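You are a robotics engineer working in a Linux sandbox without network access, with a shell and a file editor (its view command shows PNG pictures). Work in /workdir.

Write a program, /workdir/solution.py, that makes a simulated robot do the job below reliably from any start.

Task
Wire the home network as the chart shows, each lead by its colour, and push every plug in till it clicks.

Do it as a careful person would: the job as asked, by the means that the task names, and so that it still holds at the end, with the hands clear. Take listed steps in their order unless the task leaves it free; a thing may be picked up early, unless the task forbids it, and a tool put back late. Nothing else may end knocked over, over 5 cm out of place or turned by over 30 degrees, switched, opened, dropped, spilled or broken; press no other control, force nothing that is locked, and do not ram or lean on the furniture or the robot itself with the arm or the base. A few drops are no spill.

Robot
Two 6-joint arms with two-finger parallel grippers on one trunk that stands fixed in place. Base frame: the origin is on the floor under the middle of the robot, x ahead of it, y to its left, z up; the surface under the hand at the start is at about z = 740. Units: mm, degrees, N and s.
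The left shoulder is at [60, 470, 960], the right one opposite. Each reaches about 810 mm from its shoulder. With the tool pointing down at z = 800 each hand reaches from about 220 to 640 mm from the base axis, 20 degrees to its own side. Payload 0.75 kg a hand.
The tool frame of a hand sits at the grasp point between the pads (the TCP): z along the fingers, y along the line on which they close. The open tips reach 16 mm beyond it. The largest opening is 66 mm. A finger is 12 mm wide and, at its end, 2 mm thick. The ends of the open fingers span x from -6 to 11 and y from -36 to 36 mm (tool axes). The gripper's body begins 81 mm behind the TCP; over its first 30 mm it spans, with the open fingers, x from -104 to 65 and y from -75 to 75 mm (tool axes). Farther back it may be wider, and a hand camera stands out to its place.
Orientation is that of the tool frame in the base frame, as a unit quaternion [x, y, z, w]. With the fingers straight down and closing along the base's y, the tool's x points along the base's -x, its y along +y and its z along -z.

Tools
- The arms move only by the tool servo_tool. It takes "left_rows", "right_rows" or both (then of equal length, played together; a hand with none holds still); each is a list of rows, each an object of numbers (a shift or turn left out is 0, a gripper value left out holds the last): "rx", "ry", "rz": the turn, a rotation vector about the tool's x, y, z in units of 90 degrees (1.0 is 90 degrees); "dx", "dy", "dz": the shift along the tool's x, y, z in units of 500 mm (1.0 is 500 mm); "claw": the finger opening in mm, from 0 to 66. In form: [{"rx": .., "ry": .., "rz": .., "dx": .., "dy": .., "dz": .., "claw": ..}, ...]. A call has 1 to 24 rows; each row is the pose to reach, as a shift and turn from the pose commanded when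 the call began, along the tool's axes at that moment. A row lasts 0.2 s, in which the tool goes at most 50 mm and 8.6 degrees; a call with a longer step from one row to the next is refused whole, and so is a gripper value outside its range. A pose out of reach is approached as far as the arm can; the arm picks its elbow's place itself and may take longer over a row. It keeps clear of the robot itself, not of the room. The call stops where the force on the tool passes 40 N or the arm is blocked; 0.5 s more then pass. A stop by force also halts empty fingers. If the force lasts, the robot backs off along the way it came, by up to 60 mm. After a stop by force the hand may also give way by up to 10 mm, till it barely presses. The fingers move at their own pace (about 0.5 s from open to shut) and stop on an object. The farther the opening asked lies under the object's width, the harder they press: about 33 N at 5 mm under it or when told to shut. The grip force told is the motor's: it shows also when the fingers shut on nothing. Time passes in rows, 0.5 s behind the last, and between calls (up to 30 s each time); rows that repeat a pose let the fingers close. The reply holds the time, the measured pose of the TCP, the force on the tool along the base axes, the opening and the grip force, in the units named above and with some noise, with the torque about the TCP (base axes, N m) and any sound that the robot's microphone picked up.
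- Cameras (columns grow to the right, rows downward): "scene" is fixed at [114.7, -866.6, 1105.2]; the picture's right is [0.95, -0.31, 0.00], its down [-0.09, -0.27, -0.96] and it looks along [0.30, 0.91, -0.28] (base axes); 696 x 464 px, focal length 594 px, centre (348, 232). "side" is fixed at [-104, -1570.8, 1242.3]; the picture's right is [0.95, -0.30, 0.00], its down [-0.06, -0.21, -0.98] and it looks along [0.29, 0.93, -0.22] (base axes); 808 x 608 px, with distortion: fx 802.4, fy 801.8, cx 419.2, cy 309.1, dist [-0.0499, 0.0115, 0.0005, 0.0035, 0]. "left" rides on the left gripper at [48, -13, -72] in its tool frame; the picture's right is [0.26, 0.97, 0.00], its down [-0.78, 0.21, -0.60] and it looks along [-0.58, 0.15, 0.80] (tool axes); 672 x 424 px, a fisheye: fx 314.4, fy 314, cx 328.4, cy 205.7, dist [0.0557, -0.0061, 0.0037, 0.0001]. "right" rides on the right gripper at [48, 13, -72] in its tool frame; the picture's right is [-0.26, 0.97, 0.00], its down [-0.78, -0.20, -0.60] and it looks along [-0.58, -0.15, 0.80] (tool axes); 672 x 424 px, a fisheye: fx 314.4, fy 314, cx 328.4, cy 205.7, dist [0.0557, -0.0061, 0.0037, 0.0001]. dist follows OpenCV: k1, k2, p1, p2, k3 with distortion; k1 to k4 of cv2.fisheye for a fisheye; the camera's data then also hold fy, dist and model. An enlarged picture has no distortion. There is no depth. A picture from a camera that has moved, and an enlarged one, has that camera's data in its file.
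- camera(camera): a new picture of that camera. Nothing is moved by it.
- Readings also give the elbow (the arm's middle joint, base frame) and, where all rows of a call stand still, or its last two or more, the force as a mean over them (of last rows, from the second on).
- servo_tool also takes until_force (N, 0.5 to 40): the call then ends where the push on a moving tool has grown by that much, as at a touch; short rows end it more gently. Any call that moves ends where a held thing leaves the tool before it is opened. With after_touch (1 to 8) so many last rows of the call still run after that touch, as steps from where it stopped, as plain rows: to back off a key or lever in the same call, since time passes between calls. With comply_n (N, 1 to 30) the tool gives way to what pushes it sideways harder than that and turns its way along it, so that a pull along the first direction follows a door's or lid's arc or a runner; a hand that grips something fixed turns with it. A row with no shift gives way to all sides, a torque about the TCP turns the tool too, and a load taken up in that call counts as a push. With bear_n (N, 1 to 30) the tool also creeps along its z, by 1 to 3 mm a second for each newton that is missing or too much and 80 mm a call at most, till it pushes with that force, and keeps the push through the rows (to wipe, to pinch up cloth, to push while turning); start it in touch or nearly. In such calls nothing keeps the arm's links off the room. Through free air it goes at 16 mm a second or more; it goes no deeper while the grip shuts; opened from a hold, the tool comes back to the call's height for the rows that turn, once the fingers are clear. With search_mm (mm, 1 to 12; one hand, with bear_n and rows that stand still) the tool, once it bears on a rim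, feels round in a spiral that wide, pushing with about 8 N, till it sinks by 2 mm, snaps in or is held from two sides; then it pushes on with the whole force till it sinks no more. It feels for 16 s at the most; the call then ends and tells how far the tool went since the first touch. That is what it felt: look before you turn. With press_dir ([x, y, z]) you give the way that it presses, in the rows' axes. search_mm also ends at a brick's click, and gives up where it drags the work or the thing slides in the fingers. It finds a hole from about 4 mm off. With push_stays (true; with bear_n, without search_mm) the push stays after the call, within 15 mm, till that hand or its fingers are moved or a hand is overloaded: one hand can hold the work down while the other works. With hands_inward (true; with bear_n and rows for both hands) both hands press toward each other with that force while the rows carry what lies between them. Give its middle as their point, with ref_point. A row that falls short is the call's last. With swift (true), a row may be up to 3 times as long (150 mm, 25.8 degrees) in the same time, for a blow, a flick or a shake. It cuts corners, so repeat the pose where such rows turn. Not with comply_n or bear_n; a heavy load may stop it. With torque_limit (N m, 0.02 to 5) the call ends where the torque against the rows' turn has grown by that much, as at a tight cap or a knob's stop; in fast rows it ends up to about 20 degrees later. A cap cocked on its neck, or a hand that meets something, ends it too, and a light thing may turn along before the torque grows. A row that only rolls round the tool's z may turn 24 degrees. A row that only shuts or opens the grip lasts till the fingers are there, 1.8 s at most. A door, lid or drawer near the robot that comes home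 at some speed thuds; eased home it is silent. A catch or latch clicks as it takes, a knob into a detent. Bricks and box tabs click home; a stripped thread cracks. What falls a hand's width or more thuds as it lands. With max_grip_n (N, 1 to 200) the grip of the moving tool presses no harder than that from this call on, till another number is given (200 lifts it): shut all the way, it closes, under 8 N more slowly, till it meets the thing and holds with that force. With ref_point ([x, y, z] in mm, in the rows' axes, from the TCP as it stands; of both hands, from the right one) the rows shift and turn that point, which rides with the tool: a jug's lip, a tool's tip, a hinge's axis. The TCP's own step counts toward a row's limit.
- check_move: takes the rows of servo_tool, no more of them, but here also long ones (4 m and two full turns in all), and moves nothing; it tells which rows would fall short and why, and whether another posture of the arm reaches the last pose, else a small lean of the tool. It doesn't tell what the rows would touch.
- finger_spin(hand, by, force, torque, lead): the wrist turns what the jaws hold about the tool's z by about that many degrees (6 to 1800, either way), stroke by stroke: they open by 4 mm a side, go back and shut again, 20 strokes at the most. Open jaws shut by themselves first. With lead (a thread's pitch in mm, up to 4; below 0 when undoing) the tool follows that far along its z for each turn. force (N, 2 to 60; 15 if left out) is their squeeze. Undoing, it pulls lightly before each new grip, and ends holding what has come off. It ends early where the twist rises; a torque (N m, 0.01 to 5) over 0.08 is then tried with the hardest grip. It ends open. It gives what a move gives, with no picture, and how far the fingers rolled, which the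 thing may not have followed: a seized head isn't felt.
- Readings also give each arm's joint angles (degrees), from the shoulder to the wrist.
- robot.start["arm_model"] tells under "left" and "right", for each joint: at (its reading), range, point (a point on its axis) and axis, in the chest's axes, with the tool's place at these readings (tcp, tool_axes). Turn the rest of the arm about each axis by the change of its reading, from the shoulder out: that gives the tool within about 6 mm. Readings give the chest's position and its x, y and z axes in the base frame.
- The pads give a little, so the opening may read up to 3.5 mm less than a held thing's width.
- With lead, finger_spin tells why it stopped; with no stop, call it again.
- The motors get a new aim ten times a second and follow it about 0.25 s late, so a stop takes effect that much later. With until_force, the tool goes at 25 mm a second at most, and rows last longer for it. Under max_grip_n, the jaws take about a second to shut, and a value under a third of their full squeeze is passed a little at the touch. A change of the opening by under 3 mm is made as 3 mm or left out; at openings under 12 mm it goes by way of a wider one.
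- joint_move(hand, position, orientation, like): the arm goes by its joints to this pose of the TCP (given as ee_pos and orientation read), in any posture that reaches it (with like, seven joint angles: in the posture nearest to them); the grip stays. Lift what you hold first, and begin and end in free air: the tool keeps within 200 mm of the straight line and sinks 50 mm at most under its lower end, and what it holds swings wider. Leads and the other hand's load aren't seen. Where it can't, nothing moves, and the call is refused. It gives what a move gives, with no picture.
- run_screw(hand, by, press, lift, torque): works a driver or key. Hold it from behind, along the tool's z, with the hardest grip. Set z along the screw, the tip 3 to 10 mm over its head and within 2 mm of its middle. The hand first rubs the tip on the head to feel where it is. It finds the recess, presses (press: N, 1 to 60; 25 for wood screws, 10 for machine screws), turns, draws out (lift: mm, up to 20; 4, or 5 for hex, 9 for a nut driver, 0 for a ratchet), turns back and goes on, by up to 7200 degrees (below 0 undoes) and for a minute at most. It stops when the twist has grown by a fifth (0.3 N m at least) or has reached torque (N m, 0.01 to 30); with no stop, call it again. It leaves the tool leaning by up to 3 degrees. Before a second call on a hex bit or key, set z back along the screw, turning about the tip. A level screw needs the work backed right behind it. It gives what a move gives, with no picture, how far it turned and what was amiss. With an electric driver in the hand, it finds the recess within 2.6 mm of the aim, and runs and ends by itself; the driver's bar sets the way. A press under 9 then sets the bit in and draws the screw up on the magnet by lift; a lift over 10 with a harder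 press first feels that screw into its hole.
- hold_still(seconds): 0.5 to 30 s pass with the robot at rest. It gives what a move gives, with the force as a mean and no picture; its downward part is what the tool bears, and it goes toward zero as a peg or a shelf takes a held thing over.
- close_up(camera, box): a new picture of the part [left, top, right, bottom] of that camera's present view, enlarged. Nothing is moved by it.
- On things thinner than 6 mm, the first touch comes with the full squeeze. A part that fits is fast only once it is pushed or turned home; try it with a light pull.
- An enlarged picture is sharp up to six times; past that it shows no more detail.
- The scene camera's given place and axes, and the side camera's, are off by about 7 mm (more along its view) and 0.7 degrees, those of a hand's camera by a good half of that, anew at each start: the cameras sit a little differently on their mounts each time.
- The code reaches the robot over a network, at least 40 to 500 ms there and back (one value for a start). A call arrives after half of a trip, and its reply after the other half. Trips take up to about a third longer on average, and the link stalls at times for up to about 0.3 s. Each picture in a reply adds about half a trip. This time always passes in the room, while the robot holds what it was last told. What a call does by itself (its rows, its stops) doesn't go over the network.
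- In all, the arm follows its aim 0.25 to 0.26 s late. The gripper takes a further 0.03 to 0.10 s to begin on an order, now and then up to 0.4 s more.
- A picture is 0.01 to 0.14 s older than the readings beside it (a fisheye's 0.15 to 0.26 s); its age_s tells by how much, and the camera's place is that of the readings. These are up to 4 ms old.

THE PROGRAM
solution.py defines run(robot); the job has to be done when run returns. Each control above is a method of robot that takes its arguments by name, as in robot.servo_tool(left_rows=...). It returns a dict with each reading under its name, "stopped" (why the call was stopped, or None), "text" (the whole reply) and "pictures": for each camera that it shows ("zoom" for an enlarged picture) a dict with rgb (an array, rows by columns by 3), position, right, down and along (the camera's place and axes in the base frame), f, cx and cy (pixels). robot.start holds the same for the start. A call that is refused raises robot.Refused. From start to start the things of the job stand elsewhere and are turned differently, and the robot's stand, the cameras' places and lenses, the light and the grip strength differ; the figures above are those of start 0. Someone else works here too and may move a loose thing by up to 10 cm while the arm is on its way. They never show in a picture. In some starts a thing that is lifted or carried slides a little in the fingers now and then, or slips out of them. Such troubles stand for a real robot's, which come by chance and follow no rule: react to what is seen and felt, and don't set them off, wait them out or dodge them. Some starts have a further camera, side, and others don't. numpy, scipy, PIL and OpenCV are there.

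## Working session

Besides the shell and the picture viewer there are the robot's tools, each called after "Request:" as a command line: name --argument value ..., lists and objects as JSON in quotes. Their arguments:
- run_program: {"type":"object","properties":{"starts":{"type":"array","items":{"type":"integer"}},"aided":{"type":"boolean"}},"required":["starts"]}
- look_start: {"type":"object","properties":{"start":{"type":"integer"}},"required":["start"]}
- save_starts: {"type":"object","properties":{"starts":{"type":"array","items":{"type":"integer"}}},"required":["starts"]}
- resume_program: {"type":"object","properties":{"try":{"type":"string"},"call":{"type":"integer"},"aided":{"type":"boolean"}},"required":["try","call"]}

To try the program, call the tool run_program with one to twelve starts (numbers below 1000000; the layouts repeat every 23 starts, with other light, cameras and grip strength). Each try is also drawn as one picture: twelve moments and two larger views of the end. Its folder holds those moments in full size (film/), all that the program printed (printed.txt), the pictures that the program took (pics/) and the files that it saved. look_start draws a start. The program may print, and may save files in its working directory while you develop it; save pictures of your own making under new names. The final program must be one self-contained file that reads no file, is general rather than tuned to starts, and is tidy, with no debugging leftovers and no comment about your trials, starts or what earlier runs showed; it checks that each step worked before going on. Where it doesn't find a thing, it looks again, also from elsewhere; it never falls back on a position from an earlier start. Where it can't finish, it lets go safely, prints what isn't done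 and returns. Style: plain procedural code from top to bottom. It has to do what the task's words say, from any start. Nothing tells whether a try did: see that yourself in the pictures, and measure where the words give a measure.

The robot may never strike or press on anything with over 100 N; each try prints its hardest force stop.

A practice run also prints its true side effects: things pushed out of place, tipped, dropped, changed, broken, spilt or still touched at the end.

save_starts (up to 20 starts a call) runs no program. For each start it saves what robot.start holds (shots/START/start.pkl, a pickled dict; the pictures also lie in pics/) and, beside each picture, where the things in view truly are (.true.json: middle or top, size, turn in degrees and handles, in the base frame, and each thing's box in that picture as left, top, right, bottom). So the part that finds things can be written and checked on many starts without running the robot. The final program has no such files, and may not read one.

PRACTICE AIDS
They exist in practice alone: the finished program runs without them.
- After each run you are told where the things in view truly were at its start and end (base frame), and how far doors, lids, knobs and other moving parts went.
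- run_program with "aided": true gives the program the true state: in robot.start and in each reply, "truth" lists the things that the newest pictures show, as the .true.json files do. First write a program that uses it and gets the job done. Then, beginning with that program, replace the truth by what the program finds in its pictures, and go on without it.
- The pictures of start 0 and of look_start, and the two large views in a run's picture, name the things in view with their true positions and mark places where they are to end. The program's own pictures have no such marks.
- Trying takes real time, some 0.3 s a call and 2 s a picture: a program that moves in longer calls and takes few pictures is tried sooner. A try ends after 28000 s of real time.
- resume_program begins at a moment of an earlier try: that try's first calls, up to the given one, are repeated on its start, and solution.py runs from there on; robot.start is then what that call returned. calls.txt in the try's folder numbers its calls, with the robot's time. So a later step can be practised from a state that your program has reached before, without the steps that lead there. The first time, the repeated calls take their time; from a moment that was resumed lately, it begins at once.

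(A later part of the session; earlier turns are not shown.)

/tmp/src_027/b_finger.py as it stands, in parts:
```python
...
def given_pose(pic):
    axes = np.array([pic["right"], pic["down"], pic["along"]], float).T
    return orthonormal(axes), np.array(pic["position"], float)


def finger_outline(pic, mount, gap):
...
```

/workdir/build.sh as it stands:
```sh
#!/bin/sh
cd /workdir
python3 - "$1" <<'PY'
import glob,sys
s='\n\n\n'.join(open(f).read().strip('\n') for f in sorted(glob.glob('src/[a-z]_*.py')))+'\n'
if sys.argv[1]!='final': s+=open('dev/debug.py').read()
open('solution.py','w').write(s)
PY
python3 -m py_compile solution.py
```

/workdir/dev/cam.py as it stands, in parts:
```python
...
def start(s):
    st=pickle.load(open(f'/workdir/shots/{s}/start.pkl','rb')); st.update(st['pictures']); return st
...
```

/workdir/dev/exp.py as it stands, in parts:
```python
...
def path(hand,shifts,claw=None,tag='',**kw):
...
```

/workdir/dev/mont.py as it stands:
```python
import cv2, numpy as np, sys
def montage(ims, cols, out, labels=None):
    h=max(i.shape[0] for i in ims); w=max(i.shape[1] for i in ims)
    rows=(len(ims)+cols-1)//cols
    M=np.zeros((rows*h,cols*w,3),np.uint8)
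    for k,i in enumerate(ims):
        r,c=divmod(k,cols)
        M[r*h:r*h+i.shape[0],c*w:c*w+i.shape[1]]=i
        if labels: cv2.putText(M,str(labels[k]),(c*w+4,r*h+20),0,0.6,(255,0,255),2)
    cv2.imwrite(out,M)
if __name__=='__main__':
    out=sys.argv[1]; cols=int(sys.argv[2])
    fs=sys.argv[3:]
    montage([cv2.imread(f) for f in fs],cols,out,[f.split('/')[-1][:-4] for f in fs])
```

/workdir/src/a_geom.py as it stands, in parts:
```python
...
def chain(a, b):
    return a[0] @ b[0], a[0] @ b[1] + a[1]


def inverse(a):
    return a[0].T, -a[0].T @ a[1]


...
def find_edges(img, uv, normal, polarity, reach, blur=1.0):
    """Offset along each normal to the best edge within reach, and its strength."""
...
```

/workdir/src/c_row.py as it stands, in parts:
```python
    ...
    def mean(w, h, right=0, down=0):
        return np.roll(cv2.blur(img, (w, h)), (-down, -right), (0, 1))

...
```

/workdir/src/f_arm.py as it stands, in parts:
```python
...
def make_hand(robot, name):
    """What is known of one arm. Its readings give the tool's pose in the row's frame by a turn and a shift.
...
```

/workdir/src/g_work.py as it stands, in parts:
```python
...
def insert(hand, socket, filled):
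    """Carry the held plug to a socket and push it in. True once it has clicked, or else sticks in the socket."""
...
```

Request:
save_starts --starts '[2040,2041,2042,2043,2044,2045,2046,2047,2048,2049,2050,2051,2052,2053,2054,2055,2056,2057,2058,2059]'

```text
shots/2040: start.pkl, pics/000_scene.true.json, pics/000_right.true.json, pics/000_left.true.json, pics/000_side.true.json
shots/2041: start.pkl, pics/000_scene.true.json, pics/000_right.true.json, pics/000_left.true.json, pics/000_side.true.json
shots/2042: start.pkl, pics/000_scene.true.json, pics/000_right.true.json, pics/000_left.true.json, pics/000_side.true.json
shots/2043: start.pkl, pics/000_scene.true.json, pics/000_right.true.json, pics/000_left.true.json, pics/000_side.true.json
shots/2044: start.pkl, pics/000_scene.true.json, pics/000_right.true.json, pics/000_left.true.json, pics/000_side.true.json
shots/2045: start.pkl, pics/000_scene.true.json, pics/000_right.true.json, pics/000_left.true.json, pics/000_side.true.json
shots/2046: start.pkl, pics/000_scene.true.json, pics/000_right.true.json, pics/000_left.true.json, pics/000_side.true.json
shots/2047: start.pkl, pics/000_scene.true.json, pics/000_right.true.json, pics/000_left.true.json, pics/000_side.true.json
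shots/2048: start.pkl, pics/000_scene.true.json, pics/000_right.true.json, pics/000_left.true.json, pics/000_side.true.json
shots/2049: start.pkl, pics/000_scene.true.json, pics/000_right.true.json, pics/000_left.true.json, pics/000_side.true.json
shots/2050: start.pkl, pics/000_scene.true.json, pics/000_right.true.json, pics/000_left.true.json, pics/000_side.true.json
shots/2051: start.pkl, pics/000_scene.true.json, pics/000_right.true.json, pics/000_left.true.json, pics/000_side.true.json
shots/2052: start.pkl, pics/000_scene.true.json, pics/000_right.true.json, pics/000_left.true.json, pics/000_side.true.json
shots/2053: start.pkl, pics/000_scene.true.json, pics/000_right.true.json, pics/000_left.true.json, pics/000_side.true.json
shots/2054: start.pkl, pics/000_scene.true.json, pics/000_right.true.json, pics/000_left.true.json, pics/000_side.true.json
shots/2055: start.pkl, pics/000_scene.true.json, pics/000_right.true.json, pics/000_left.true.json, pics/000_side.true.json
shots/2056: start.pkl, pics/000_scene.true.json, pics/000_right.true.json, pics/000_left.true.json, pics/000_side.true.json
shots/2057: start.pkl, pics/000_scene.true.json, pics/000_right.true.json, pics/000_left.true.json, pics/000_side.true.json
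shots/2058: start.pkl, pics/000_scene.true.json, pics/000_right.true.json, pics/000_left.true.json, pics/000_side.true.json
shots/2059: start.pkl, pics/000_scene.true.json, pics/000_right.true.json, pics/000_left.true.json, pics/000_side.true.json
```

Request:
save_starts --starts '[2060,2061,2062,2063,2064,2065,2066,2067,2068,2069,2070,2071,2072,2073,2074,2075,2076,2077,2078,2079]'

```text
shots/2060: start.pkl, pics/000_scene.true.json, pics/000_right.true.json, pics/000_left.true.json, pics/000_side.true.json
shots/2061: start.pkl, pics/000_scene.true.json, pics/000_right.true.json, pics/000_left.true.json, pics/000_side.true.json
shots/2062: start.pkl, pics/000_scene.true.json, pics/000_right.true.json, pics/000_left.true.json, pics/000_side.true.json
shots/2063: start.pkl, pics/000_scene.true.json, pics/000_right.true.json, pics/000_left.true.json, pics/000_side.true.json
shots/2064: start.pkl, pics/000_scene.true.json, pics/000_right.true.json, pics/000_left.true.json, pics/000_side.true.json
shots/2065: start.pkl, pics/000_scene.true.json, pics/000_right.true.json, pics/000_left.true.json, pics/000_side.true.json
shots/2066: start.pkl, pics/000_scene.true.json, pics/000_right.true.json, pics/000_left.true.json, pics/000_side.true.json
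shots/2067: start.pkl, pics/000_scene.true.json, pics/000_right.true.json, pics/000_left.true.json, pics/000_side.true.json
shots/2068: start.pkl, pics/000_scene.true.json, pics/000_right.true.json, pics/000_left.true.json, pics/000_side.true.json
shots/2069: start.pkl, pics/000_scene.true.json, pics/000_right.true.json, pics/000_left.true.json, pics/000_side.true.json
shots/2070: start.pkl, pics/000_scene.true.json, pics/000_right.true.json, pics/000_left.true.json, pics/000_side.true.json
shots/2071: start.pkl, pics/000_scene.true.json, pics/000_right.true.json, pics/000_left.true.json, pics/000_side.true.json
shots/2072: start.pkl, pics/000_scene.true.json, pics/000_right.true.json, pics/000_left.true.json, pics/000_side.true.json
shots/2073: start.pkl, pics/000_scene.true.json, pics/000_right.true.json, pics/000_left.true.json, pics/000_side.true.json
shots/2074: start.pkl, pics/000_scene.true.json, pics/000_right.true.json, pics/000_left.true.json, pics/000_side.true.json
shots/2075: start.pkl, pics/000_scene.true.json, pics/000_right.true.json, pics/000_left.true.json, pics/000_side.true.json
shots/2076: start.pkl, pics/000_scene.true.json, pics/000_right.true.json, pics/000_left.true.json, pics/000_side.true.json
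shots/2077: start.pkl, pics/000_scene.true.json, pics/000_right.true.json, pics/000_left.true.json, pics/000_side.true.json
shots/2078: start.pkl, pics/000_scene.true.json, pics/000_right.true.json, pics/000_left.true.json, pics/000_side.true.json
shots/2079: start.pkl, pics/000_scene.true.json, pics/000_right.true.json, pics/000_left.true.json, pics/000_side.true.json
```

Request:
save_starts --starts '[2080,2081,2082,2083,2084,2085,2086,2087,2088,2089,2090,2091,2092,2093,2094,2095,2096,2097,2098,2099]'

```text
shots/2080: start.pkl, pics/000_scene.true.json, pics/000_right.true.json, pics/000_left.true.json, pics/000_side.true.json
shots/2081: start.pkl, pics/000_scene.true.json, pics/000_right.true.json, pics/000_left.true.json, pics/000_side.true.json
shots/2082: start.pkl, pics/000_scene.true.json, pics/000_right.true.json, pics/000_left.true.json, pics/000_side.true.json
shots/2083: start.pkl, pics/000_scene.true.json, pics/000_right.true.json, pics/000_left.true.json, pics/000_side.true.json
shots/2084: start.pkl, pics/000_scene.true.json, pics/000_right.true.json, pics/000_left.true.json, pics/000_side.true.json
shots/2085: start.pkl, pics/000_scene.true.json, pics/000_right.true.json, pics/000_left.true.json, pics/000_side.true.json
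shots/2086: start.pkl, pics/000_scene.true.json, pics/000_right.true.json, pics/000_left.true.json, pics/000_side.true.json
shots/2087: start.pkl, pics/000_scene.true.json, pics/000_right.true.json, pics/000_left.true.json, pics/000_side.true.json
shots/2088: start.pkl, pics/000_scene.true.json, pics/000_right.true.json, pics/000_left.true.json, pics/000_side.true.json
shots/2089: start.pkl, pics/000_scene.true.json, pics/000_right.true.json, pics/000_left.true.json, pics/000_side.true.json
shots/2090: start.pkl, pics/000_scene.true.json, pics/000_right.true.json, pics/000_left.true.json, pics/000_side.true.json
shots/2091: start.pkl, pics/000_scene.true.json, pics/000_right.true.json, pics/000_left.true.json, pics/000_side.true.json
shots/2092: start.pkl, pics/000_scene.true.json, pics/000_right.true.json, pics/000_left.true.json, pics/000_side.true.json
shots/2093: start.pkl, pics/000_scene.true.json, pics/000_right.true.json, pics/000_left.true.json, pics/000_side.true.json
shots/2094: start.pkl, pics/000_scene.true.json, pics/000_right.true.json, pics/000_left.true.json, pics/000_side.true.json
shots/2095: start.pkl, pics/000_scene.true.json, pics/000_right.true.json, pics/000_left.true.json, pics/000_side.true.json
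shots/2096: start.pkl, pics/000_scene.true.json, pics/000_right.true.json, pics/000_left.true.json, pics/000_side.true.json
shots/2097: start.pkl, pics/000_scene.true.json, pics/000_right.true.json, pics/000_left.true.json, pics/000_side.true.json
shots/2098: start.pkl, pics/000_scene.true.json, pics/000_right.true.json, pics/000_left.true.json, pics/000_side.true.json
shots/2099: start.pkl, pics/000_scene.true.json, pics/000_right.true.json, pics/000_left.true.json, pics/000_side.true.json
```

```bash
cd /workdir && cat > dev/t_light.py <<'E'
import sys,json,os; sys.path.insert(0,'/workdir/dev')
from tlib import *
def stats(d):
    out=[]
    for n in('right','left'):
        im=cv2.imread(f'{d}/pics/000_{n}.png')[:,:,::-1].astype(np.float32); top=im[20:200,150:520]
        w=(top[...,0]>top[...,1])&(top[...,1]>1.08*top[...,2])&(top[...,0]>60); m=np.median(top[w],0)
        g=im.mean(2); hp=g-cv2.GaussianBlur(g,(0,0),1.0); noise=np.median(abs(hp[20:200,150:520][w]))
        e1=np.hypot(*np.gradient(cv2.GaussianBlur(g,(0,0),0.6))); e2=np.hypot(*np.gradient(cv2.GaussianBlur(g,(0,0),2.5))); k=e1>np.percentile(e1,99)
        out.append([m[1],m[0]/m[2],m[1]**2/m[0]/m[2],noise,np.median(e1[k]/e2[k]),(top.max(2)>252).mean()])
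    return np.array(out)
old=np.vstack([stats(d) for d in sorted(glob.glob('/workdir/runs/02[89]*')+glob.glob('/workdir/runs/03[01]*')) if os.path.exists(d+'/pics/000_left.png')])
S=list(range(2000,2100)); new=np.array([stats(f'/workdir/shots/{s}') for s in S])
for j,name in enumerate('bright r/b green noise sharp clipped'.split()):
    lo,hi=new[:,:,j].min(1),new[:,:,j].max(1)
    print(name,'run so far',old[:,j].min().round(2),old[:,j].max().round(2),'| low',[(S[i],float(lo[i].round(2))) for i in lo.argsort()[:3]],'high',[(S[i],float(hi[i].round(2))) for i in (-hi).argsort()[:3]])
bad=[]
for s in S:
    class R_: pass
    r=R_(); r.start=start(s)
    for n in('right','left'):
        h=make_hand(r,n); pic=r.start['pictures'][n]; g=chain(inverse(h['read']),given_pose(pic))
        img=100*np.log(cv2.cvtColor(pic['rgb'],cv2.COLOR_RGB2GRAY).astype(np.float32)+40); uv,nn=finger_outline(pic,h['mount'],h['gap']); off,st=find_edges(img,uv,nn,1,2)
        bad.append((float(((abs(off)<0.7)&(st>8)).mean().round(2)),s,n[0],float(np.linalg.norm(h['mount'][1]-g[1]).round(1))))
print('finger fit, worst',sorted(bad)[:5],'largest shift',max(b[3] for b in bad))
E
python3 dev/t_light.py; ./build.sh && python3 dev/lint.py | head -1
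```

```text
bright run so far 119.0 202.0 | low [(2049, 102.0), (2036, 106.0), (2079, 121.0)] high [(2005, 234.0), (2032, 229.0), (2038, 218.0)]
r/b run so far 1.51 2.16 | low [(2033, 1.33), (2005, 1.51), (2060, 1.53)] high [(2091, 2.26), (2000, 2.17), (2064, 2.07)]
green run so far 1.1 1.27 | low [(2038, 1.05), (2015, 1.08), (2092, 1.08)] high [(2018, 1.29), (2079, 1.28), (2055, 1.28)]
noise run so far 0.45 1.36 | low [(2079, 0.41), (2039, 0.43), (2074, 0.44)] high [(2083, 1.4), (2002, 1.37), (2030, 1.37)]
sharp run so far 2.04 3.45 | low [(2025, 1.95), (2010, 1.99), (2075, 2.01)] high [(2042, 3.77), (2018, 3.59), (2095, 3.44)]
clipped run so far 0.0 0.48 | low [(2000, 0.0), (2001, 0.0), (2002, 0.0)] high [(2005, 0.73), (2032, 0.63), (2011, 0.51)]
finger fit, worst [(0.41, 2073, 'l', 7.4), (0.62, 2013, 'r', 4.8), (0.73, 2082, 'l', 2.4), (0.74, 2088, 'r', 8.1), (0.76, 2082, 'r', 2.0)] largest shift 14.7
unused []
```

Request:
run_program --starts '[105812,2049,2036,2005,2032,2038,2033,2091,2025,2042,2073,2013]'

```text
start 105812: the program ran to its end; ended at 1423 s after 834 calls; force stops 0; side effects: none; picture: runs/038_start105812/film.png
truly, at the start (base frame, mm): yellow lead middle [300.0, 163.0, 743.0]; yellow plug middle [418.0, 207.0, 747.0], turned -96.0 degrees; yellow plug middle [406.0, 98.0, 747.0], turned -96.0 degrees; blue lead middle [276.0, -183.0, 744.0]; blue plug middle [371.0, -99.0, 748.0], turned -74.0 degrees; blue plug middle [397.0, -205.0, 747.0], turned -71.0 degrees; green lead middle [276.0, 98.0, 744.0]; green plug middle [383.0, 163.0, 747.0], turned -85.0 degrees; green plug middle [393.0, 53.0, 747.0], turned -85.0 degrees; red lead middle [297.0, -88.0, 743.0]; red plug middle [418.0, -33.0, 747.0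], turned -91.0 degrees; red plug middle [399.0, -151.0, 747.0], turned -89.0 degrees; white lead middle [353.0, 413.0, 748.0]; white plug middle [398.0, 346.0, 747.0], turned -95.0 degrees; wiring chart middle [753.0, -24.0, 873.0], turned -92.0 degrees
truly, at the end (base frame, mm): yellow lead middle [352.0, 212.0, 756.0]; yellow plug middle [463.0, 265.0, 773.0], turned -89.0 degrees; yellow plug middle [463.0, 160.0, 773.0], turned -91.0 degrees; blue lead middle [362.0, 2.0, 756.0]; blue plug middle [463.0, 109.0, 773.0], turned -88.0 degrees; blue plug middle [463.0, -95.0, 773.0], turned -90.0 degrees; green lead middle [368.0, -68.0, 762.0]; green plug middle [463.0, 59.0, 773.0], turned -88.0 degrees; green plug middle [463.0, -199.0, 773.0], turned -92.0 degrees; red lead middle [385.0, -146.0, 758.0]; red plug middle [463.0, 9.0, 773.0], turned -88.0 degrees; red plug middle [463.0, -299.0, 773.0], turned -92.0 degrees; white lead middle [380.0, 384.0, 754.0]; white plug middle [461.0, 325.0, 772.0], turned -89.0 degrees

start 2049: the program ran to its end; ended at 1586 s after 959 calls; force stops 0; side effects: none; picture: runs/038_start2049/film.png
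truly, at the start (base frame, mm): yellow lead middle [358.0, 21.0, 744.0]; yellow plug middle [478.0, 67.0, 747.0], turned -98.0 degrees; yellow plug middle [463.0, -42.0, 747.0], turned -98.0 degrees; blue lead middle [298.0, -350.0, 743.0]; blue plug middle [389.0, -265.0, 747.0], turned -73.0 degrees; blue plug middle [422.0, -369.0, 747.0], turned -73.0 degrees; green lead middle [349.0, 165.0, 743.0]; green plug middle [463.0, 216.0, 747.0], turned -92.0 degrees; green plug middle [459.0, 106.0, 747.0], turned -92.0 degrees; red lead middle [271.0, -5.0, 743.0]; red plug middle [395.0, -20.0, 747.0], turned -123.0 degrees; red plug middle [336.0, -112.0, 747.0], turned -123.0 degrees; white lead middle [399.0, 372.0, 748.0]; white plug middle [436.0, 308.0, 747.0], turned -93.0 degrees; wiring chart middle [788.0, -29.0, 873.0], turned -86.0 degrees
truly, at the end (base frame, mm): yellow lead middle [402.0, 158.0, 756.0]; yellow plug middle [513.0, 215.0, 773.0], turned -92.0 degrees; yellow plug middle [513.0, 111.0, 773.0], turned -92.0 degrees; blue lead middle [409.0, -40.0, 756.0]; blue plug middle [513.0, 60.0, 773.0], turned -90.0 degrees; blue plug middle [512.0, -144.0, 773.0], turned -92.0 degrees; green lead middle [420.0, -118.0, 754.0]; green plug middle [513.0, 9.0, 773.0], turned -89.0 degrees; green plug middle [513.0, -250.0, 773.0], turned -90.0 degrees; red lead middle [434.0, -195.0, 760.0]; red plug middle [513.0, -41.0, 773.0], turned -88.0 degrees; red plug middle [513.0, -349.0, 773.0], turned -92.0 degrees; white lead middle [430.0, 335.0, 754.0]; white plug middle [511.0, 274.0, 772.0], turned -89.0 degrees

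start 2036: the program ran to its end; ended at 1392 s after 896 calls; force stops 0; side effects: none; picture: runs/038_start2036/film.png
truly, at the start (base frame, mm): yellow lead middle [300.0, 163.0, 743.0]; yellow plug middle [418.0, 208.0, 747.0], turned -96.0 degrees; yellow plug middle [406.0, 98.0, 747.0], turned -96.0 degrees; blue lead middle [276.0, -183.0, 744.0]; blue plug middle [371.0, -99.0, 748.0], turned -74.0 degrees; blue plug middle [397.0, -205.0, 747.0], turned -71.0 degrees; green lead middle [276.0, 98.0, 744.0]; green plug middle [383.0, 163.0, 747.0], turned -85.0 degrees; green plug middle [393.0, 53.0, 747.0], turned -85.0 degrees; red lead middle [297.0, -88.0, 743.0]; red plug middle [418.0, -33.0, 747.0], turned -91.0 degrees; red plug middle [399.0, -151.0, 747.0], turned -89.0 degrees; white lead middle [353.0, 413.0, 748.0]; white plug middle [398.0, 346.0, 747.0], turned -95.0 degrees; wiring chart middle [753.0, -24.0, 873.0], turned -92.0 degrees
truly, at the end (base frame, mm): yellow lead middle [352.0, 213.0, 756.0]; yellow plug middle [463.0, 265.0, 773.0], turned -89.0 degrees; yellow plug middle [463.0, 160.0, 773.0], turned -91.0 degrees; blue lead middle [365.0, -3.0, 755.0]; blue plug middle [463.0, 109.0, 773.0], turned -88.0 degrees; blue plug middle [463.0, -95.0, 773.0], turned -89.0 degrees; green lead middle [369.0, -70.0, 757.0]; green plug middle [463.0, 59.0, 773.0], turned -88.0 degrees; green plug middle [463.0, -200.0, 773.0], turned -92.0 degrees; red lead middle [384.0, -146.0, 762.0]; red plug middle [462.0, 10.0, 772.0], turned -89.0 degrees; red plug middle [463.0, -299.0, 773.0], turned -92.0 degrees; white lead middle [380.0, 384.0, 755.0]; white plug middle [462.0, 325.0, 773.0], turned -90.0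 degrees

start 2005: the program ran to its end; ended at 1943 s after 1157 calls; force stops 0; side effects: none; picture: runs/038_start2005/film.png
truly, at the start (base frame, mm): yellow lead middle [313.0, -70.0, 743.0]; yellow plug middle [415.0, 4.0, 747.0], turned -80.0 degrees; yellow plug middle [434.0, -105.0, 747.0], turned -80.0 degrees; blue lead middle [294.0, -411.0, 743.0]; blue plug middle [396.0, -339.0, 747.0], turned -81.0 degrees; blue plug middle [414.0, -448.0, 747.0], turned -81.0 degrees; green lead middle [349.0, 82.0, 743.0]; green plug middle [452.0, 153.0, 747.0], turned -81.0 degrees; green plug middle [468.0, 44.0, 747.0], turned -81.0 degrees; red lead middle [317.0, -204.0, 743.0]; red plug middle [438.0, -173.0, 747.0], turned -101.0 degrees; red plug middle [416.0, -281.0, 747.0], turned -101.0 degrees; white lead middle [398.0, 325.0, 748.0]; white plug middle [432.0, 267.0, 747.0], turned -85.0 degrees
truly, at the end (base frame, mm): yellow lead middle [401.0, 116.0, 756.0]; yellow plug middle [513.0, 166.0, 773.0], turned -92.0 degrees; yellow plug middle [512.0, 61.0, 773.0], turned -92.0 degrees; blue lead middle [410.0, -88.0, 755.0]; blue plug middle [513.0, 9.0, 773.0], turned -88.0 degrees; blue plug middle [513.0, -194.0, 773.0], turned -92.0 degrees; green lead middle [418.0, -169.0, 760.0]; green plug middle [513.0, -41.0, 773.0], turned -88.0 degrees; green plug middle [513.0, -299.0, 773.0], turned -92.0 degrees; red lead middle [437.0, -248.0, 756.0]; red plug middle [513.0, -91.0, 773.0], turned -88.0 degrees; red plug middle [513.0, -399.0, 773.0], turned -92.0 degrees; white lead middle [430.0, 288.0, 754.0]; white plug middle [511.0, 225.0, 772.0], turned -90.0 degrees

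start 2032: the program ran to its end; ended at 1850 s after 1007 calls; force stops 0; side effects: none; picture: runs/038_start2032/film.png
truly, at the start (base frame, mm): yellow lead middle [348.0, 52.0, 744.0]; yellow plug middle [468.0, 91.0, 747.0], turned -99.0 degrees; yellow plug middle [451.0, -18.0, 747.0], turned -97.0 degrees; blue lead middle [328.0, -195.0, 743.0]; blue plug middle [431.0, -123.0, 747.0], turned -81.0 degrees; blue plug middle [448.0, -231.0, 747.0], turned -81.0 degrees; green lead middle [292.0, 157.0, 745.0]; green plug middle [413.0, 182.0, 747.0], turned -104.0 degrees; green plug middle [388.0, 74.0, 748.0], turned -106.0 degrees; red lead middle [342.0, -13.0, 743.0]; red plug middle [455.0, 39.0, 747.0], turned -92.0 degrees; red plug middle [452.0, -71.0, 747.0], turned -92.0 degrees; white lead middle [411.0, 388.0, 748.0]; white plug middle [466.0, 311.0, 747.0], turned -88.0 degrees
truly, at the end (base frame, mm): yellow lead middle [402.0, 211.0, 755.0]; yellow plug middle [513.0, 265.0, 772.0], turned -90.0 degrees; yellow plug middle [513.0, 160.0, 773.0], turned -90.0 degrees; blue lead middle [409.0, 8.0, 755.0]; blue plug middle [513.0, 109.0, 773.0], turned -89.0 degrees; blue plug middle [513.0, -95.0, 773.0], turned -91.0 degrees; green lead middle [419.0, -71.0, 760.0]; green plug middle [513.0, 59.0, 773.0], turned -89.0 degrees; green plug middle [513.0, -200.0, 773.0], turned -89.0 degrees; red lead middle [436.0, -145.0, 757.0]; red plug middle [513.0, 9.0, 773.0], turned -89.0 degrees; red plug middle [513.0, -300.0, 773.0], turned -92.0 degrees; white lead middle [430.0, 387.0, 754.0]; white plug middle [512.0, 325.0, 772.0], turned -90.0 degrees

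start 2038: the program ran to its end; ended at 1390 s after 871 calls; force stops 0; side effects: none; picture: runs/038_start2038/film.png
truly, at the start (base frame, mm): yellow lead middle [332.0, 150.0, 744.0]; yellow plug middle [457.0, 151.0, 747.0], turned -115.0 degrees; yellow plug middle [415.0, 58.0, 747.0], turned -113.0 degrees; blue lead middle [320.0, -380.0, 743.0]; blue plug middle [396.0, -281.0, 747.0], turned -64.0 degrees; blue plug middle [445.0, -379.0, 747.0], turned -64.0 degrees; green lead middle [361.0, 162.0, 743.0]; green plug middle [478.0, 211.0, 747.0], turned -95.0 degrees; green plug middle [468.0, 101.0, 747.0], turned -93.0 degrees; red lead middle [343.0, -25.0, 743.0]; red plug middle [467.0, -8.0, 747.0], turned -108.0 degrees; red plug middle [433.0, -112.0, 747.0], turned -108.0 degrees; white lead middle [406.0, 362.0, 748.0]; white plug middle [457.0, 312.0, 747.0], turned -83.0 degrees
truly, at the end (base frame, mm): yellow lead middle [402.0, 163.0, 756.0]; yellow plug middle [513.0, 215.0, 773.0], turned -91.0 degrees; yellow plug middle [513.0, 110.0, 773.0], turned -91.0 degrees; blue lead middle [409.0, -43.0, 755.0]; blue plug middle [513.0, 59.0, 773.0], turned -88.0 degrees; blue plug middle [513.0, -144.0, 773.0], turned -91.0 degrees; green lead middle [419.0, -120.0, 760.0]; green plug middle [513.0, 10.0, 773.0], turned -89.0 degrees; green plug middle [513.0, -250.0, 773.0], turned -89.0 degrees; red lead middle [435.0, -195.0, 758.0]; red plug middle [513.0, -41.0, 773.0], turned -88.0 degrees; red plug middle [513.0, -349.0, 773.0], turned -92.0 degrees; white lead middle [430.0, 334.0, 755.0]; white plug middle [511.0, 275.0, 772.0], turned -90.0 degrees

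start 2033: the program ran to its end; ended at 2074 s after 1219 calls; force stops 1, the hardest at 48 N; side effects: none; picture: runs/038_start2033/film.png
truly, at the start (base frame, mm): yellow lead middle [340.0, 96.0, 744.0]; yellow plug middle [458.0, 143.0, 747.0], turned -94.0 degrees; yellow plug middle [447.0, 34.0, 747.0], turned -94.0 degrees; blue lead middle [256.0, -149.0, 744.0]; blue plug middle [383.0, -148.0, 747.0], turned -114.0 degrees; blue plug middle [334.0, -244.0, 747.0], turned -113.0 degrees; green lead middle [311.0, 63.0, 743.0]; green plug middle [433.0, 91.0, 747.0], turned -103.0 degrees; green plug middle [408.0, -16.0, 747.0], turned -103.0 degrees; red lead middle [317.0, -128.0, 743.0]; red plug middle [437.0, -88.0, 747.0], turned -95.0 degrees; red plug middle [421.0, -197.0, 747.0], turned -99.0 degrees; white lead middle [400.0, 359.0, 748.0]; white plug middle [437.0, 295.0, 747.0], turned -82.0 degrees
truly, at the end (base frame, mm): yellow lead middle [402.0, 165.0, 756.0]; yellow plug middle [513.0, 215.0, 773.0], turned -91.0 degrees; yellow plug middle [513.0, 110.0, 773.0], turned -92.0 degrees; blue lead middle [429.0, -82.0, 759.0]; blue plug middle [513.0, 59.0, 773.0], turned -88.0 degrees; blue plug middle [512.0, -145.0, 773.0], turned -90.0 degrees; green lead middle [425.0, -115.0, 773.0]; green plug middle [513.0, 9.0, 773.0], turned -89.0 degrees; green plug middle [513.0, -251.0, 773.0], turned -88.0 degrees; red lead middle [436.0, -196.0, 756.0]; red plug middle [512.0, -41.0, 773.0], turned -88.0 degrees; red plug middle [513.0, -349.0, 773.0], turned -92.0 degrees; white lead middle [430.0, 339.0, 755.0]; white plug middle [512.0, 275.0, 773.0], turned -91.0 degrees

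start 2091: the program ran to its end; ended at 1710 s after 846 calls; force stops 0; side effects: none; picture: runs/038_start2091/film.png
truly, at the start (base frame, mm): yellow lead middle [311.0, 1.0, 744.0]; yellow plug middle [403.0, 89.0, 748.0], turned -75.0 degrees; yellow plug middle [439.0, -43.0, 747.0], turned -85.0 degrees; blue lead middle [345.0, -388.0, 743.0]; blue plug middle [439.0, -306.0, 747.0], turned -75.0 degrees; blue plug middle [468.0, -412.0, 747.0], turned -75.0 degrees; green lead middle [323.0, 121.0, 743.0]; green plug middle [451.0, 125.0, 747.0], turned -117.0 degrees; green plug middle [383.0, -3.0, 747.0], turned -132.0 degrees; red lead middle [359.0, -147.0, 743.0]; red plug middle [474.0, -97.0, 747.0], turned -92.0 degrees; red plug middle [470.0, -206.0, 747.0], turned -92.0 degrees; white lead middle [406.0, 369.0, 748.0]; white plug middle [457.0, 309.0, 747.0], turned -94.0 degrees
truly, at the end (base frame, mm): yellow lead middle [402.0, 164.0, 756.0]; yellow plug middle [513.0, 215.0, 773.0], turned -90.0 degrees; yellow plug middle [513.0, 111.0, 774.0], turned -92.0 degrees; blue lead middle [409.0, -42.0, 756.0]; blue plug middle [512.0, 60.0, 773.0], turned -90.0 degrees; blue plug middle [513.0, -145.0, 773.0], turned -92.0 degrees; green lead middle [419.0, -119.0, 759.0]; green plug middle [513.0, 9.0, 773.0], turned -89.0 degrees; green plug middle [513.0, -250.0, 773.0], turned -91.0 degrees; red lead middle [436.0, -197.0, 756.0]; red plug middle [513.0, -41.0, 773.0], turned -88.0 degrees; red plug middle [513.0, -350.0, 772.0], turned -90.0 degrees; white lead middle [430.0, 334.0, 754.0]; white plug middle [512.0, 275.0, 772.0], turned -90.0 degrees

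start 2025: the program ran to its end; ended at 2041 s after 1174 calls; force stops 0; side effects: none; picture: runs/038_start2025/film.png
truly, at the start (base frame, mm): yellow lead middle [351.0, 83.0, 744.0]; yellow plug middle [475.0, 102.0, 747.0], turned -106.0 degrees; yellow plug middle [442.0, -3.0, 747.0], turned -108.0 degrees; blue lead middle [283.0, -386.0, 743.0]; blue plug middle [379.0, -307.0, 747.0], turned -76.0 degrees; blue plug middle [405.0, -413.0, 747.0], turned -76.0 degrees; green lead middle [288.0, 104.0, 743.0]; green plug middle [399.0, 161.0, 747.0], turned -89.0 degrees; green plug middle [401.0, 51.0, 747.0], turned -90.0 degrees; red lead middle [313.0, -176.0, 743.0]; red plug middle [435.0, -148.0, 747.0], turned -103.0 degrees; red plug middle [410.0, -255.0, 747.0], turned -103.0 degrees; white lead middle [410.0, 309.0, 748.0]; white plug middle [467.0, 251.0, 747.0], turned -90.0 degrees
truly, at the end (base frame, mm): yellow lead middle [401.0, 114.0, 756.0]; yellow plug middle [513.0, 166.0, 773.0], turned -92.0 degrees; yellow plug middle [512.0, 60.0, 773.0], turned -91.0 degrees; blue lead middle [409.0, -92.0, 757.0]; blue plug middle [512.0, 9.0, 773.0], turned -88.0 degrees; blue plug middle [513.0, -194.0, 773.0], turned -92.0 degrees; green lead middle [420.0, -173.0, 755.0]; green plug middle [513.0, -41.0, 773.0], turned -88.0 degrees; green plug middle [513.0, -300.0, 773.0], turned -91.0 degrees; red lead middle [434.0, -243.0, 762.0]; red plug middle [512.0, -91.0, 773.0], turned -88.0 degrees; red plug middle [512.0, -400.0, 773.0], turned -91.0 degrees; white lead middle [430.0, 283.0, 754.0]; white plug middle [511.0, 225.0, 773.0], turned -88.0 degrees

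start 2042: the program ran to its end; ended at 2948 s after 1693 calls; force stops 0; side effects: none; picture: runs/038_start2042/film.png
truly, at the start (base frame, mm): yellow lead middle [301.0, 33.0, 743.0]; yellow plug middle [408.0, 93.0, 747.0], turned -90.0 degrees; yellow plug middle [419.0, -18.0, 747.0], turned -87.0 degrees; blue lead middle [260.0, -290.0, 743.0]; blue plug middle [353.0, -206.0, 747.0], turned -74.0 degrees; blue plug middle [383.0, -312.0, 747.0], turned -74.0 degrees; green lead middle [260.0, 122.0, 744.0]; green plug middle [373.0, 157.0, 747.0], turned -101.0 degrees; green plug middle [368.0, 50.0, 747.0], turned -101.0 degrees; red lead middle [251.0, -94.0, 743.0]; red plug middle [370.0, -55.0, 747.0], turned -98.0 degrees; red plug middle [355.0, -164.0, 747.0], turned -98.0 degrees; white lead middle [364.0, 392.0, 748.0]; white plug middle [424.0, 312.0, 747.0], turned -93.0 degrees; wiring chart middle [706.0, 201.0, 873.0], turned -92.0 degrees
truly, at the end (base frame, mm): yellow lead middle [352.0, 213.0, 755.0]; yellow plug middle [463.0, 265.0, 773.0], turned -90.0 degrees; yellow plug middle [463.0, 160.0, 773.0], turned -91.0 degrees; blue lead middle [360.0, 5.0, 756.0]; blue plug middle [463.0, 109.0, 773.0], turned -89.0 degrees; blue plug middle [463.0, -96.0, 773.0], turned -88.0 degrees; green lead middle [369.0, -70.0, 755.0]; green plug middle [463.0, 59.0, 773.0], turned -88.0 degrees; green plug middle [463.0, -200.0, 773.0], turned -91.0 degrees; red lead middle [386.0, -146.0, 755.0]; red plug middle [463.0, 9.0, 773.0], turned -88.0 degrees; red plug middle [463.0, -300.0, 773.0], turned -91.0 degrees; white lead middle [380.0, 386.0, 765.0]; white plug middle [462.0, 325.0, 772.0], turned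 -89.0 degrees

start 2073: the program ran to its end; ended at 1606 s after 994 calls; force stops 0; side effects: none; picture: runs/038_start2073/film.png
truly, at the start (base frame, mm): yellow lead middle [305.0, 39.0, 743.0]; yellow plug middle [428.0, 62.0, 747.0], turned -106.0 degrees; yellow plug middle [399.0, -44.0, 747.0], turned -106.0 degrees; blue lead middle [283.0, -154.0, 743.0]; blue plug middle [400.0, -182.0, 747.0], turned -129.0 degrees; blue plug middle [356.0, -247.0, 747.0], turned -114.0 degrees; green lead middle [347.0, 200.0, 743.0]; green plug middle [469.0, 230.0, 747.0], turned -102.0 degrees; green plug middle [445.0, 122.0, 747.0], turned -102.0 degrees; red lead middle [332.0, -165.0, 744.0]; red plug middle [434.0, -93.0, 747.0], turned -81.0 degrees; red plug middle [453.0, -207.0, 747.0], turned -84.0 degrees; white lead middle [400.0, 350.0, 748.0]; white plug middle [436.0, 278.0, 747.0], turned -83.0 degrees
truly, at the end (base frame, mm): yellow lead middle [402.0, 162.0, 756.0]; yellow plug middle [513.0, 215.0, 773.0], turned -92.0 degrees; yellow plug middle [513.0, 110.0, 773.0], turned -90.0 degrees; blue lead middle [409.0, -43.0, 755.0]; blue plug middle [513.0, 59.0, 773.0], turned -89.0 degrees; blue plug middle [513.0, -145.0, 773.0], turned -92.0 degrees; green lead middle [419.0, -120.0, 760.0]; green plug middle [513.0, 9.0, 773.0], turned -89.0 degrees; green plug middle [513.0, -250.0, 773.0], turned -91.0 degrees; red lead middle [440.0, -199.0, 782.0]; red plug middle [513.0, -41.0, 773.0], turned -88.0 degrees; red plug middle [513.0, -350.0, 773.0], turned -92.0 degrees; white lead middle [430.0, 338.0, 754.0]; white plug middle [511.0, 275.0, 772.0], turned -89.0 degrees

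start 2013: the program ran to its end; ended at 1762 s after 911 calls; force stops 0; side effects: none; picture: runs/038_start2013/film.png
truly, at the start (base frame, mm): yellow lead middle [300.0, 163.0, 743.0]; yellow plug middle [418.0, 208.0, 747.0], turned -96.0 degrees; yellow plug middle [406.0, 98.0, 747.0], turned -96.0 degrees; blue lead middle [276.0, -183.0, 744.0]; blue plug middle [371.0, -99.0, 748.0], turned -74.0 degrees; blue plug middle [397.0, -205.0, 747.0], turned -71.0 degrees; green lead middle [276.0, 98.0, 744.0]; green plug middle [383.0, 163.0, 747.0], turned -85.0 degrees; green plug middle [393.0, 53.0, 747.0], turned -85.0 degrees; red lead middle [297.0, -88.0, 743.0]; red plug middle [418.0, -33.0, 747.0], turned -91.0 degrees; red plug middle [399.0, -151.0, 747.0], turned -89.0 degrees; white lead middle [353.0, 413.0, 748.0]; white plug middle [398.0, 346.0, 747.0], turned -95.0 degrees; wiring chart middle [753.0, -24.0, 873.0], turned -92.0 degrees
truly, at the end (base frame, mm): yellow lead middle [352.0, 214.0, 755.0]; yellow plug middle [463.0, 265.0, 773.0], turned -90.0 degrees; yellow plug middle [463.0, 160.0, 773.0], turned -91.0 degrees; blue lead middle [363.0, -3.0, 754.0]; blue plug middle [463.0, 109.0, 773.0], turned -88.0 degrees; blue plug middle [462.0, -95.0, 773.0], turned -91.0 degrees; green lead middle [369.0, -78.0, 759.0]; green plug middle [463.0, 59.0, 773.0], turned -88.0 degrees; green plug middle [463.0, -199.0, 773.0], turned -92.0 degrees; red lead middle [385.0, -145.0, 761.0]; red plug middle [463.0, 10.0, 773.0], turned -90.0 degrees; red plug middle [463.0, -299.0, 773.0], turned -92.0 degrees; white lead middle [380.0, 384.0, 755.0]; white plug middle [462.0, 325.0, 773.0], turned -90.0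 degrees
```

```bash
cd /workdir && ls && ls src dev && python3 dev/sum.py 038 2>&1 | cut -c1-220 | head -150
```

```text
__pycache__
build.sh
dev
pics
runs
shots
solution.py
src
start0
viz
dev:
base.py
brief.sh
c_stat.py
cam.py
debug.py
e1.py
e2.py
e3.py
edge.py
errmodel.py
exp.py
f.sh
fingerba.py
kin.py
last.py
lint.py
mk_first.py
mk_held.py
mont.py
plot.py
plugba.py
resume.sh
row.py
rowba.pkl
rowba.py
rowba2.pkl
rowba2.py
rowdata.pkl
show.py
sum.py
t_carry.py
t_coarse.py
t_det.py
t_find.py
t_first.py
t_first2.py
t_fix.py
t_head.py
t_held.py
t_held2.py
t_light.py
t_lineup.py
t_loc.py
t_looks.py
t_mem.py
t_mem2.py
t_moves.py
t_over.py
t_over2.py
t_ph.py
t_plan.py
t_plan2.py
t_push.py
t_trace.py
tlib.py
v_col.py
v_held.py
v_hue.py
v_loc.py
v_raw.py
v_steps.py
x_push.py
x_push2.py
x_push3.py
x_push4.py

src:
a_geom.py
b_finger.py
c_row.py
d_colour.py
e_plug.py
f_arm.py
g_work.py
h_plan.py
i_run.py
038_start105812: bB(-60,-60) bA! wB! yB! rA! gB(-60,140) gA(-60,-120) yA! bB! gB! gA! rB![2.6] GRIP@675 rB![2.6] UNFIT@720 INS@720 rB! rss239 | calls 834 cpu 317
038_start2005: yA(-85,-40) rB! bB(-60,-180) rA! bA(-60,-260) gB(-110,120) gA(-60,-140)[2.2] gB(-60,-60) gA! wB! bB(-60,-120) yB! bA![1.4] gB(-60,-220)[2.3] CORD@705 yA! UNFIT@756 INS@756 yA! CORD@803 gB(-85,-160) CORD@84
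038_start2013: yB! bB(-60,-60) bA! rA! gB(-60,140) gA(-60,-120) yA! bB! gB! gA! rB![3.1] GRIP@605 wB! rB![2.5] CORD@709 PUT@710 rB! DRAGF@736 rB! STOP@766 DRAGT@772 rB! STOP@800 DRAGT@803 rB!<T2.2>[2.0] STOP@867 STOP@871
038_start2025: yB(-85,140) yA(-110,-20) gA(-85,20) rB! yA! gB(-135,100)[1.3] rA! gA(-110,-100) gB! gA![2.8] CORD@491 yB! wB! bA(-135,-360) gA(-110,-80)[3.8] CORD@694 PUT@695 gA![4.4] DRAGT@732 bB(-110,-80) gA(-110,-260)[
038_start2032: wB! gA(-60,40) gB(-60,300) yB(-85,140) yA! rB! bA(-85,-280) bB(-110,-20) rA(-60,-240) yB(-110,140) bA! rA! gB(-60,160) gA(-135,-100)[2.6] bB! gA(-110,-80) gB(-85,-20) gA(-60,-240) gB! gA! yB! rss242 | call
038_start2033: bB(-85,-80) bA! wB! yB! yA(-85,120) rA! gA(-60,-120) bB(-110,0) gB(-135,60) bB! rim gA(-85,-240)<T7.7> DRAGT@550 gA(-85,-220)<T7.7> DRAGT@578 rB![2.6] STOP@617 gB! yA! gA![4.2] CORD@774 gA![4.1] INS@819 ST
038_start2036: bB(-60,-60) bA! wB! rA! yB! gB(-60,140) gA(-60,-120) yA! bB! gB! gA! rB![3.1] GRIP@663 rB![2.8] CORD@706 rB! DRAGT@744 rB(-60,-320)<T1.7>[2.0] rB! STOP@847 rss240 | calls 896 cpu 339
038_start2038: rA(-60,-300) yB(-110,300) rB! rA! yA(-60,220) bB(-60,-180) bA(-60,-240) bB(-110,0) bA! bB! gA(-110,-80) gB! yA! gA![1.7] yB! wB! rss240 | calls 871 cpu 369
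038_start2042: wB! rim rim rim NOCLICK@115 EMPTY@128 gA(-85,-80) CLOSE[] gB! yB! CLOSE[] yA![3.4] UNFIT@413 INS@413 CLOSE[] gA(-60,-200) CLOSE[] rB! rim CLOSE[] bB(-60,-140) CLOSE[] rA! rim CLOSE[] gA! CLOSE[] bA(-60,-22
038_start2049: gB(-110,200) yB! yA(-85,120) rA(-85,-240) rB! gA(-110,0) yA! rA! gB(-110,120) gA(-110,-80) gB! gA![2.5] UNFIT@564 INS@564 wB! bA(-135,-360) bB(-110,-100) bA! bB(-110,20) bB! gA! rss249 | calls 959 cpu 432
038_start2073: yB(-85,140) gB(-110,180) rA! rB(-60,-300) gA(-85,0) yA! gA(-110,100) bB(-110,-40) bA(-110,-120) bB! bA! gA(-110,-80) rB! gB! UNFIT@627 INS@627 wB! yB! UNFIT@734 INS@734 CLOSE[] gB! gA! yB! rss248 | calls 9
038_start2091: yB! gB(-110,60) rA(-110,-300) yA(-85,120) rB! gA(-85,-180) gB! STOP@330 gA! bA(-85,-400) bB(-85,-120) bA! bB(-110,20) bB! rim rA! yA! wB! rss244 | calls 846 cpu 347
```

```bash
cd /workdir && python3 dev/sum.py 038 2>&1 | grep -E "2042|2033|2025|2005|2013"; cat dev/f.sh; wc -l src/*.py
```

```text
038_start2005: yA(-85,-40) rB! bB(-60,-180) rA! bA(-60,-260) gB(-110,120) gA(-60,-140)[2.2] gB(-60,-60) gA! wB! bB(-60,-120) yB! bA![1.4] gB(-60,-220)[2.3] CORD@705 yA! UNFIT@756 INS@756 yA! CORD@803 gB(-85,-160) CORD@840 bB!<T7.7> DRAGT@877 bB!<T7.7>[2.0] DRAGF@893 bB!<T7.7>[1.8] DRAGF@907 bB!<T7.7>[1.2] yA! gB! DRAGT@1055 gB! rss250 | calls 1157 cpu 535
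038_start2013: yB! bB(-60,-60) bA! rA! gB(-60,140) gA(-60,-120) yA! bB! gB! gA! rB![3.1] GRIP@605 wB! rB![2.5] CORD@709 PUT@710 rB! DRAGF@736 rB! STOP@766 DRAGT@772 rB! STOP@800 DRAGT@803 rB!<T2.2>[2.0] STOP@867 STOP@871 rss243 | calls 911 cpu 365
038_start2025: yB(-85,140) yA(-110,-20) gA(-85,20) rB! yA! gB(-135,100)[1.3] rA! gA(-110,-100) gB! gA![2.8] CORD@491 yB! wB! bA(-135,-360) gA(-110,-80)[3.8] CORD@694 PUT@695 gA![4.4] DRAGT@732 bB(-110,-80) gA(-110,-260)[4.2] GRIP@799 gA![2.7] UNFIT@841 INS@841 bA! bB(-110,20) bB(-60,20) bB! rim gA! rss252 | calls 1174 cpu 466
038_start2033: bB(-85,-80) bA! wB! yB! yA(-85,120) rA! gA(-60,-120) bB(-110,0) gB(-135,60) bB! rim gA(-85,-240)<T7.7> DRAGT@550 gA(-85,-220)<T7.7> DRAGT@578 rB![2.6] STOP@617 gB! yA! gA![4.2] CORD@774 gA![4.1] INS@819 STOP@828 rB(-60,-240) rB![2.9] UNFIT@902 INS@902 CLOSE[] gA!<T6.5>[3.4] DRAGT@982 rB! gA!<T1.7>[2.4] STOP@1079 INS@1079 gA![2.8] UNFIT@1120 INS@1120 gA! rss255 | calls 1219 cpu 511
038_start2042: wB! rim rim rim NOCLICK@115 EMPTY@128 gA(-85,-80) CLOSE[] gB! yB! CLOSE[] yA![3.4] UNFIT@413 INS@413 CLOSE[] gA(-60,-200) CLOSE[] rB! rim CLOSE[] bB(-60,-140) CLOSE[] rA! rim CLOSE[] gA! CLOSE[] bA(-60,-220) CLOSE[] bB(-135,-20) bB! CLOSE[] bA! CLOSE[] wB(-60,120) wB! UNFIT@1335 INS@1335 yA! wB! UNFIT@1448 INS@1448 wB! CORD@1494 wB! UNFIT@1543 INS@1543 wB! CORD@1589 wB! rss282 | calls 1693 cpu 822
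f () 
{ 
    awk -v a=$2 -v b=$3 '{ if (match($0,/\[[0-9]+\]/)) {n=substr($0,RSTART+1,RLENGTH-2)+0; if(n>=a&&n<=b) print}}' runs/$1/log.txt | sed -E 's/ at \[[^]]*\]//; s/STOP stopped in row [0-9]+ \((left|right) hand\)://; s/ +/ /g; s/\[[ 0-9-]*\]$//' | grep -v "fit pic" | cut -c1-${4:-150}
}
  139 src/a_geom.py
   61 src/b_finger.py
  185 src/c_row.py
   22 src/d_colour.py
  194 src/e_plug.py
  287 src/f_arm.py
  361 src/g_work.py
  246 src/h_plan.py
  309 src/i_run.py
 1804 total
```

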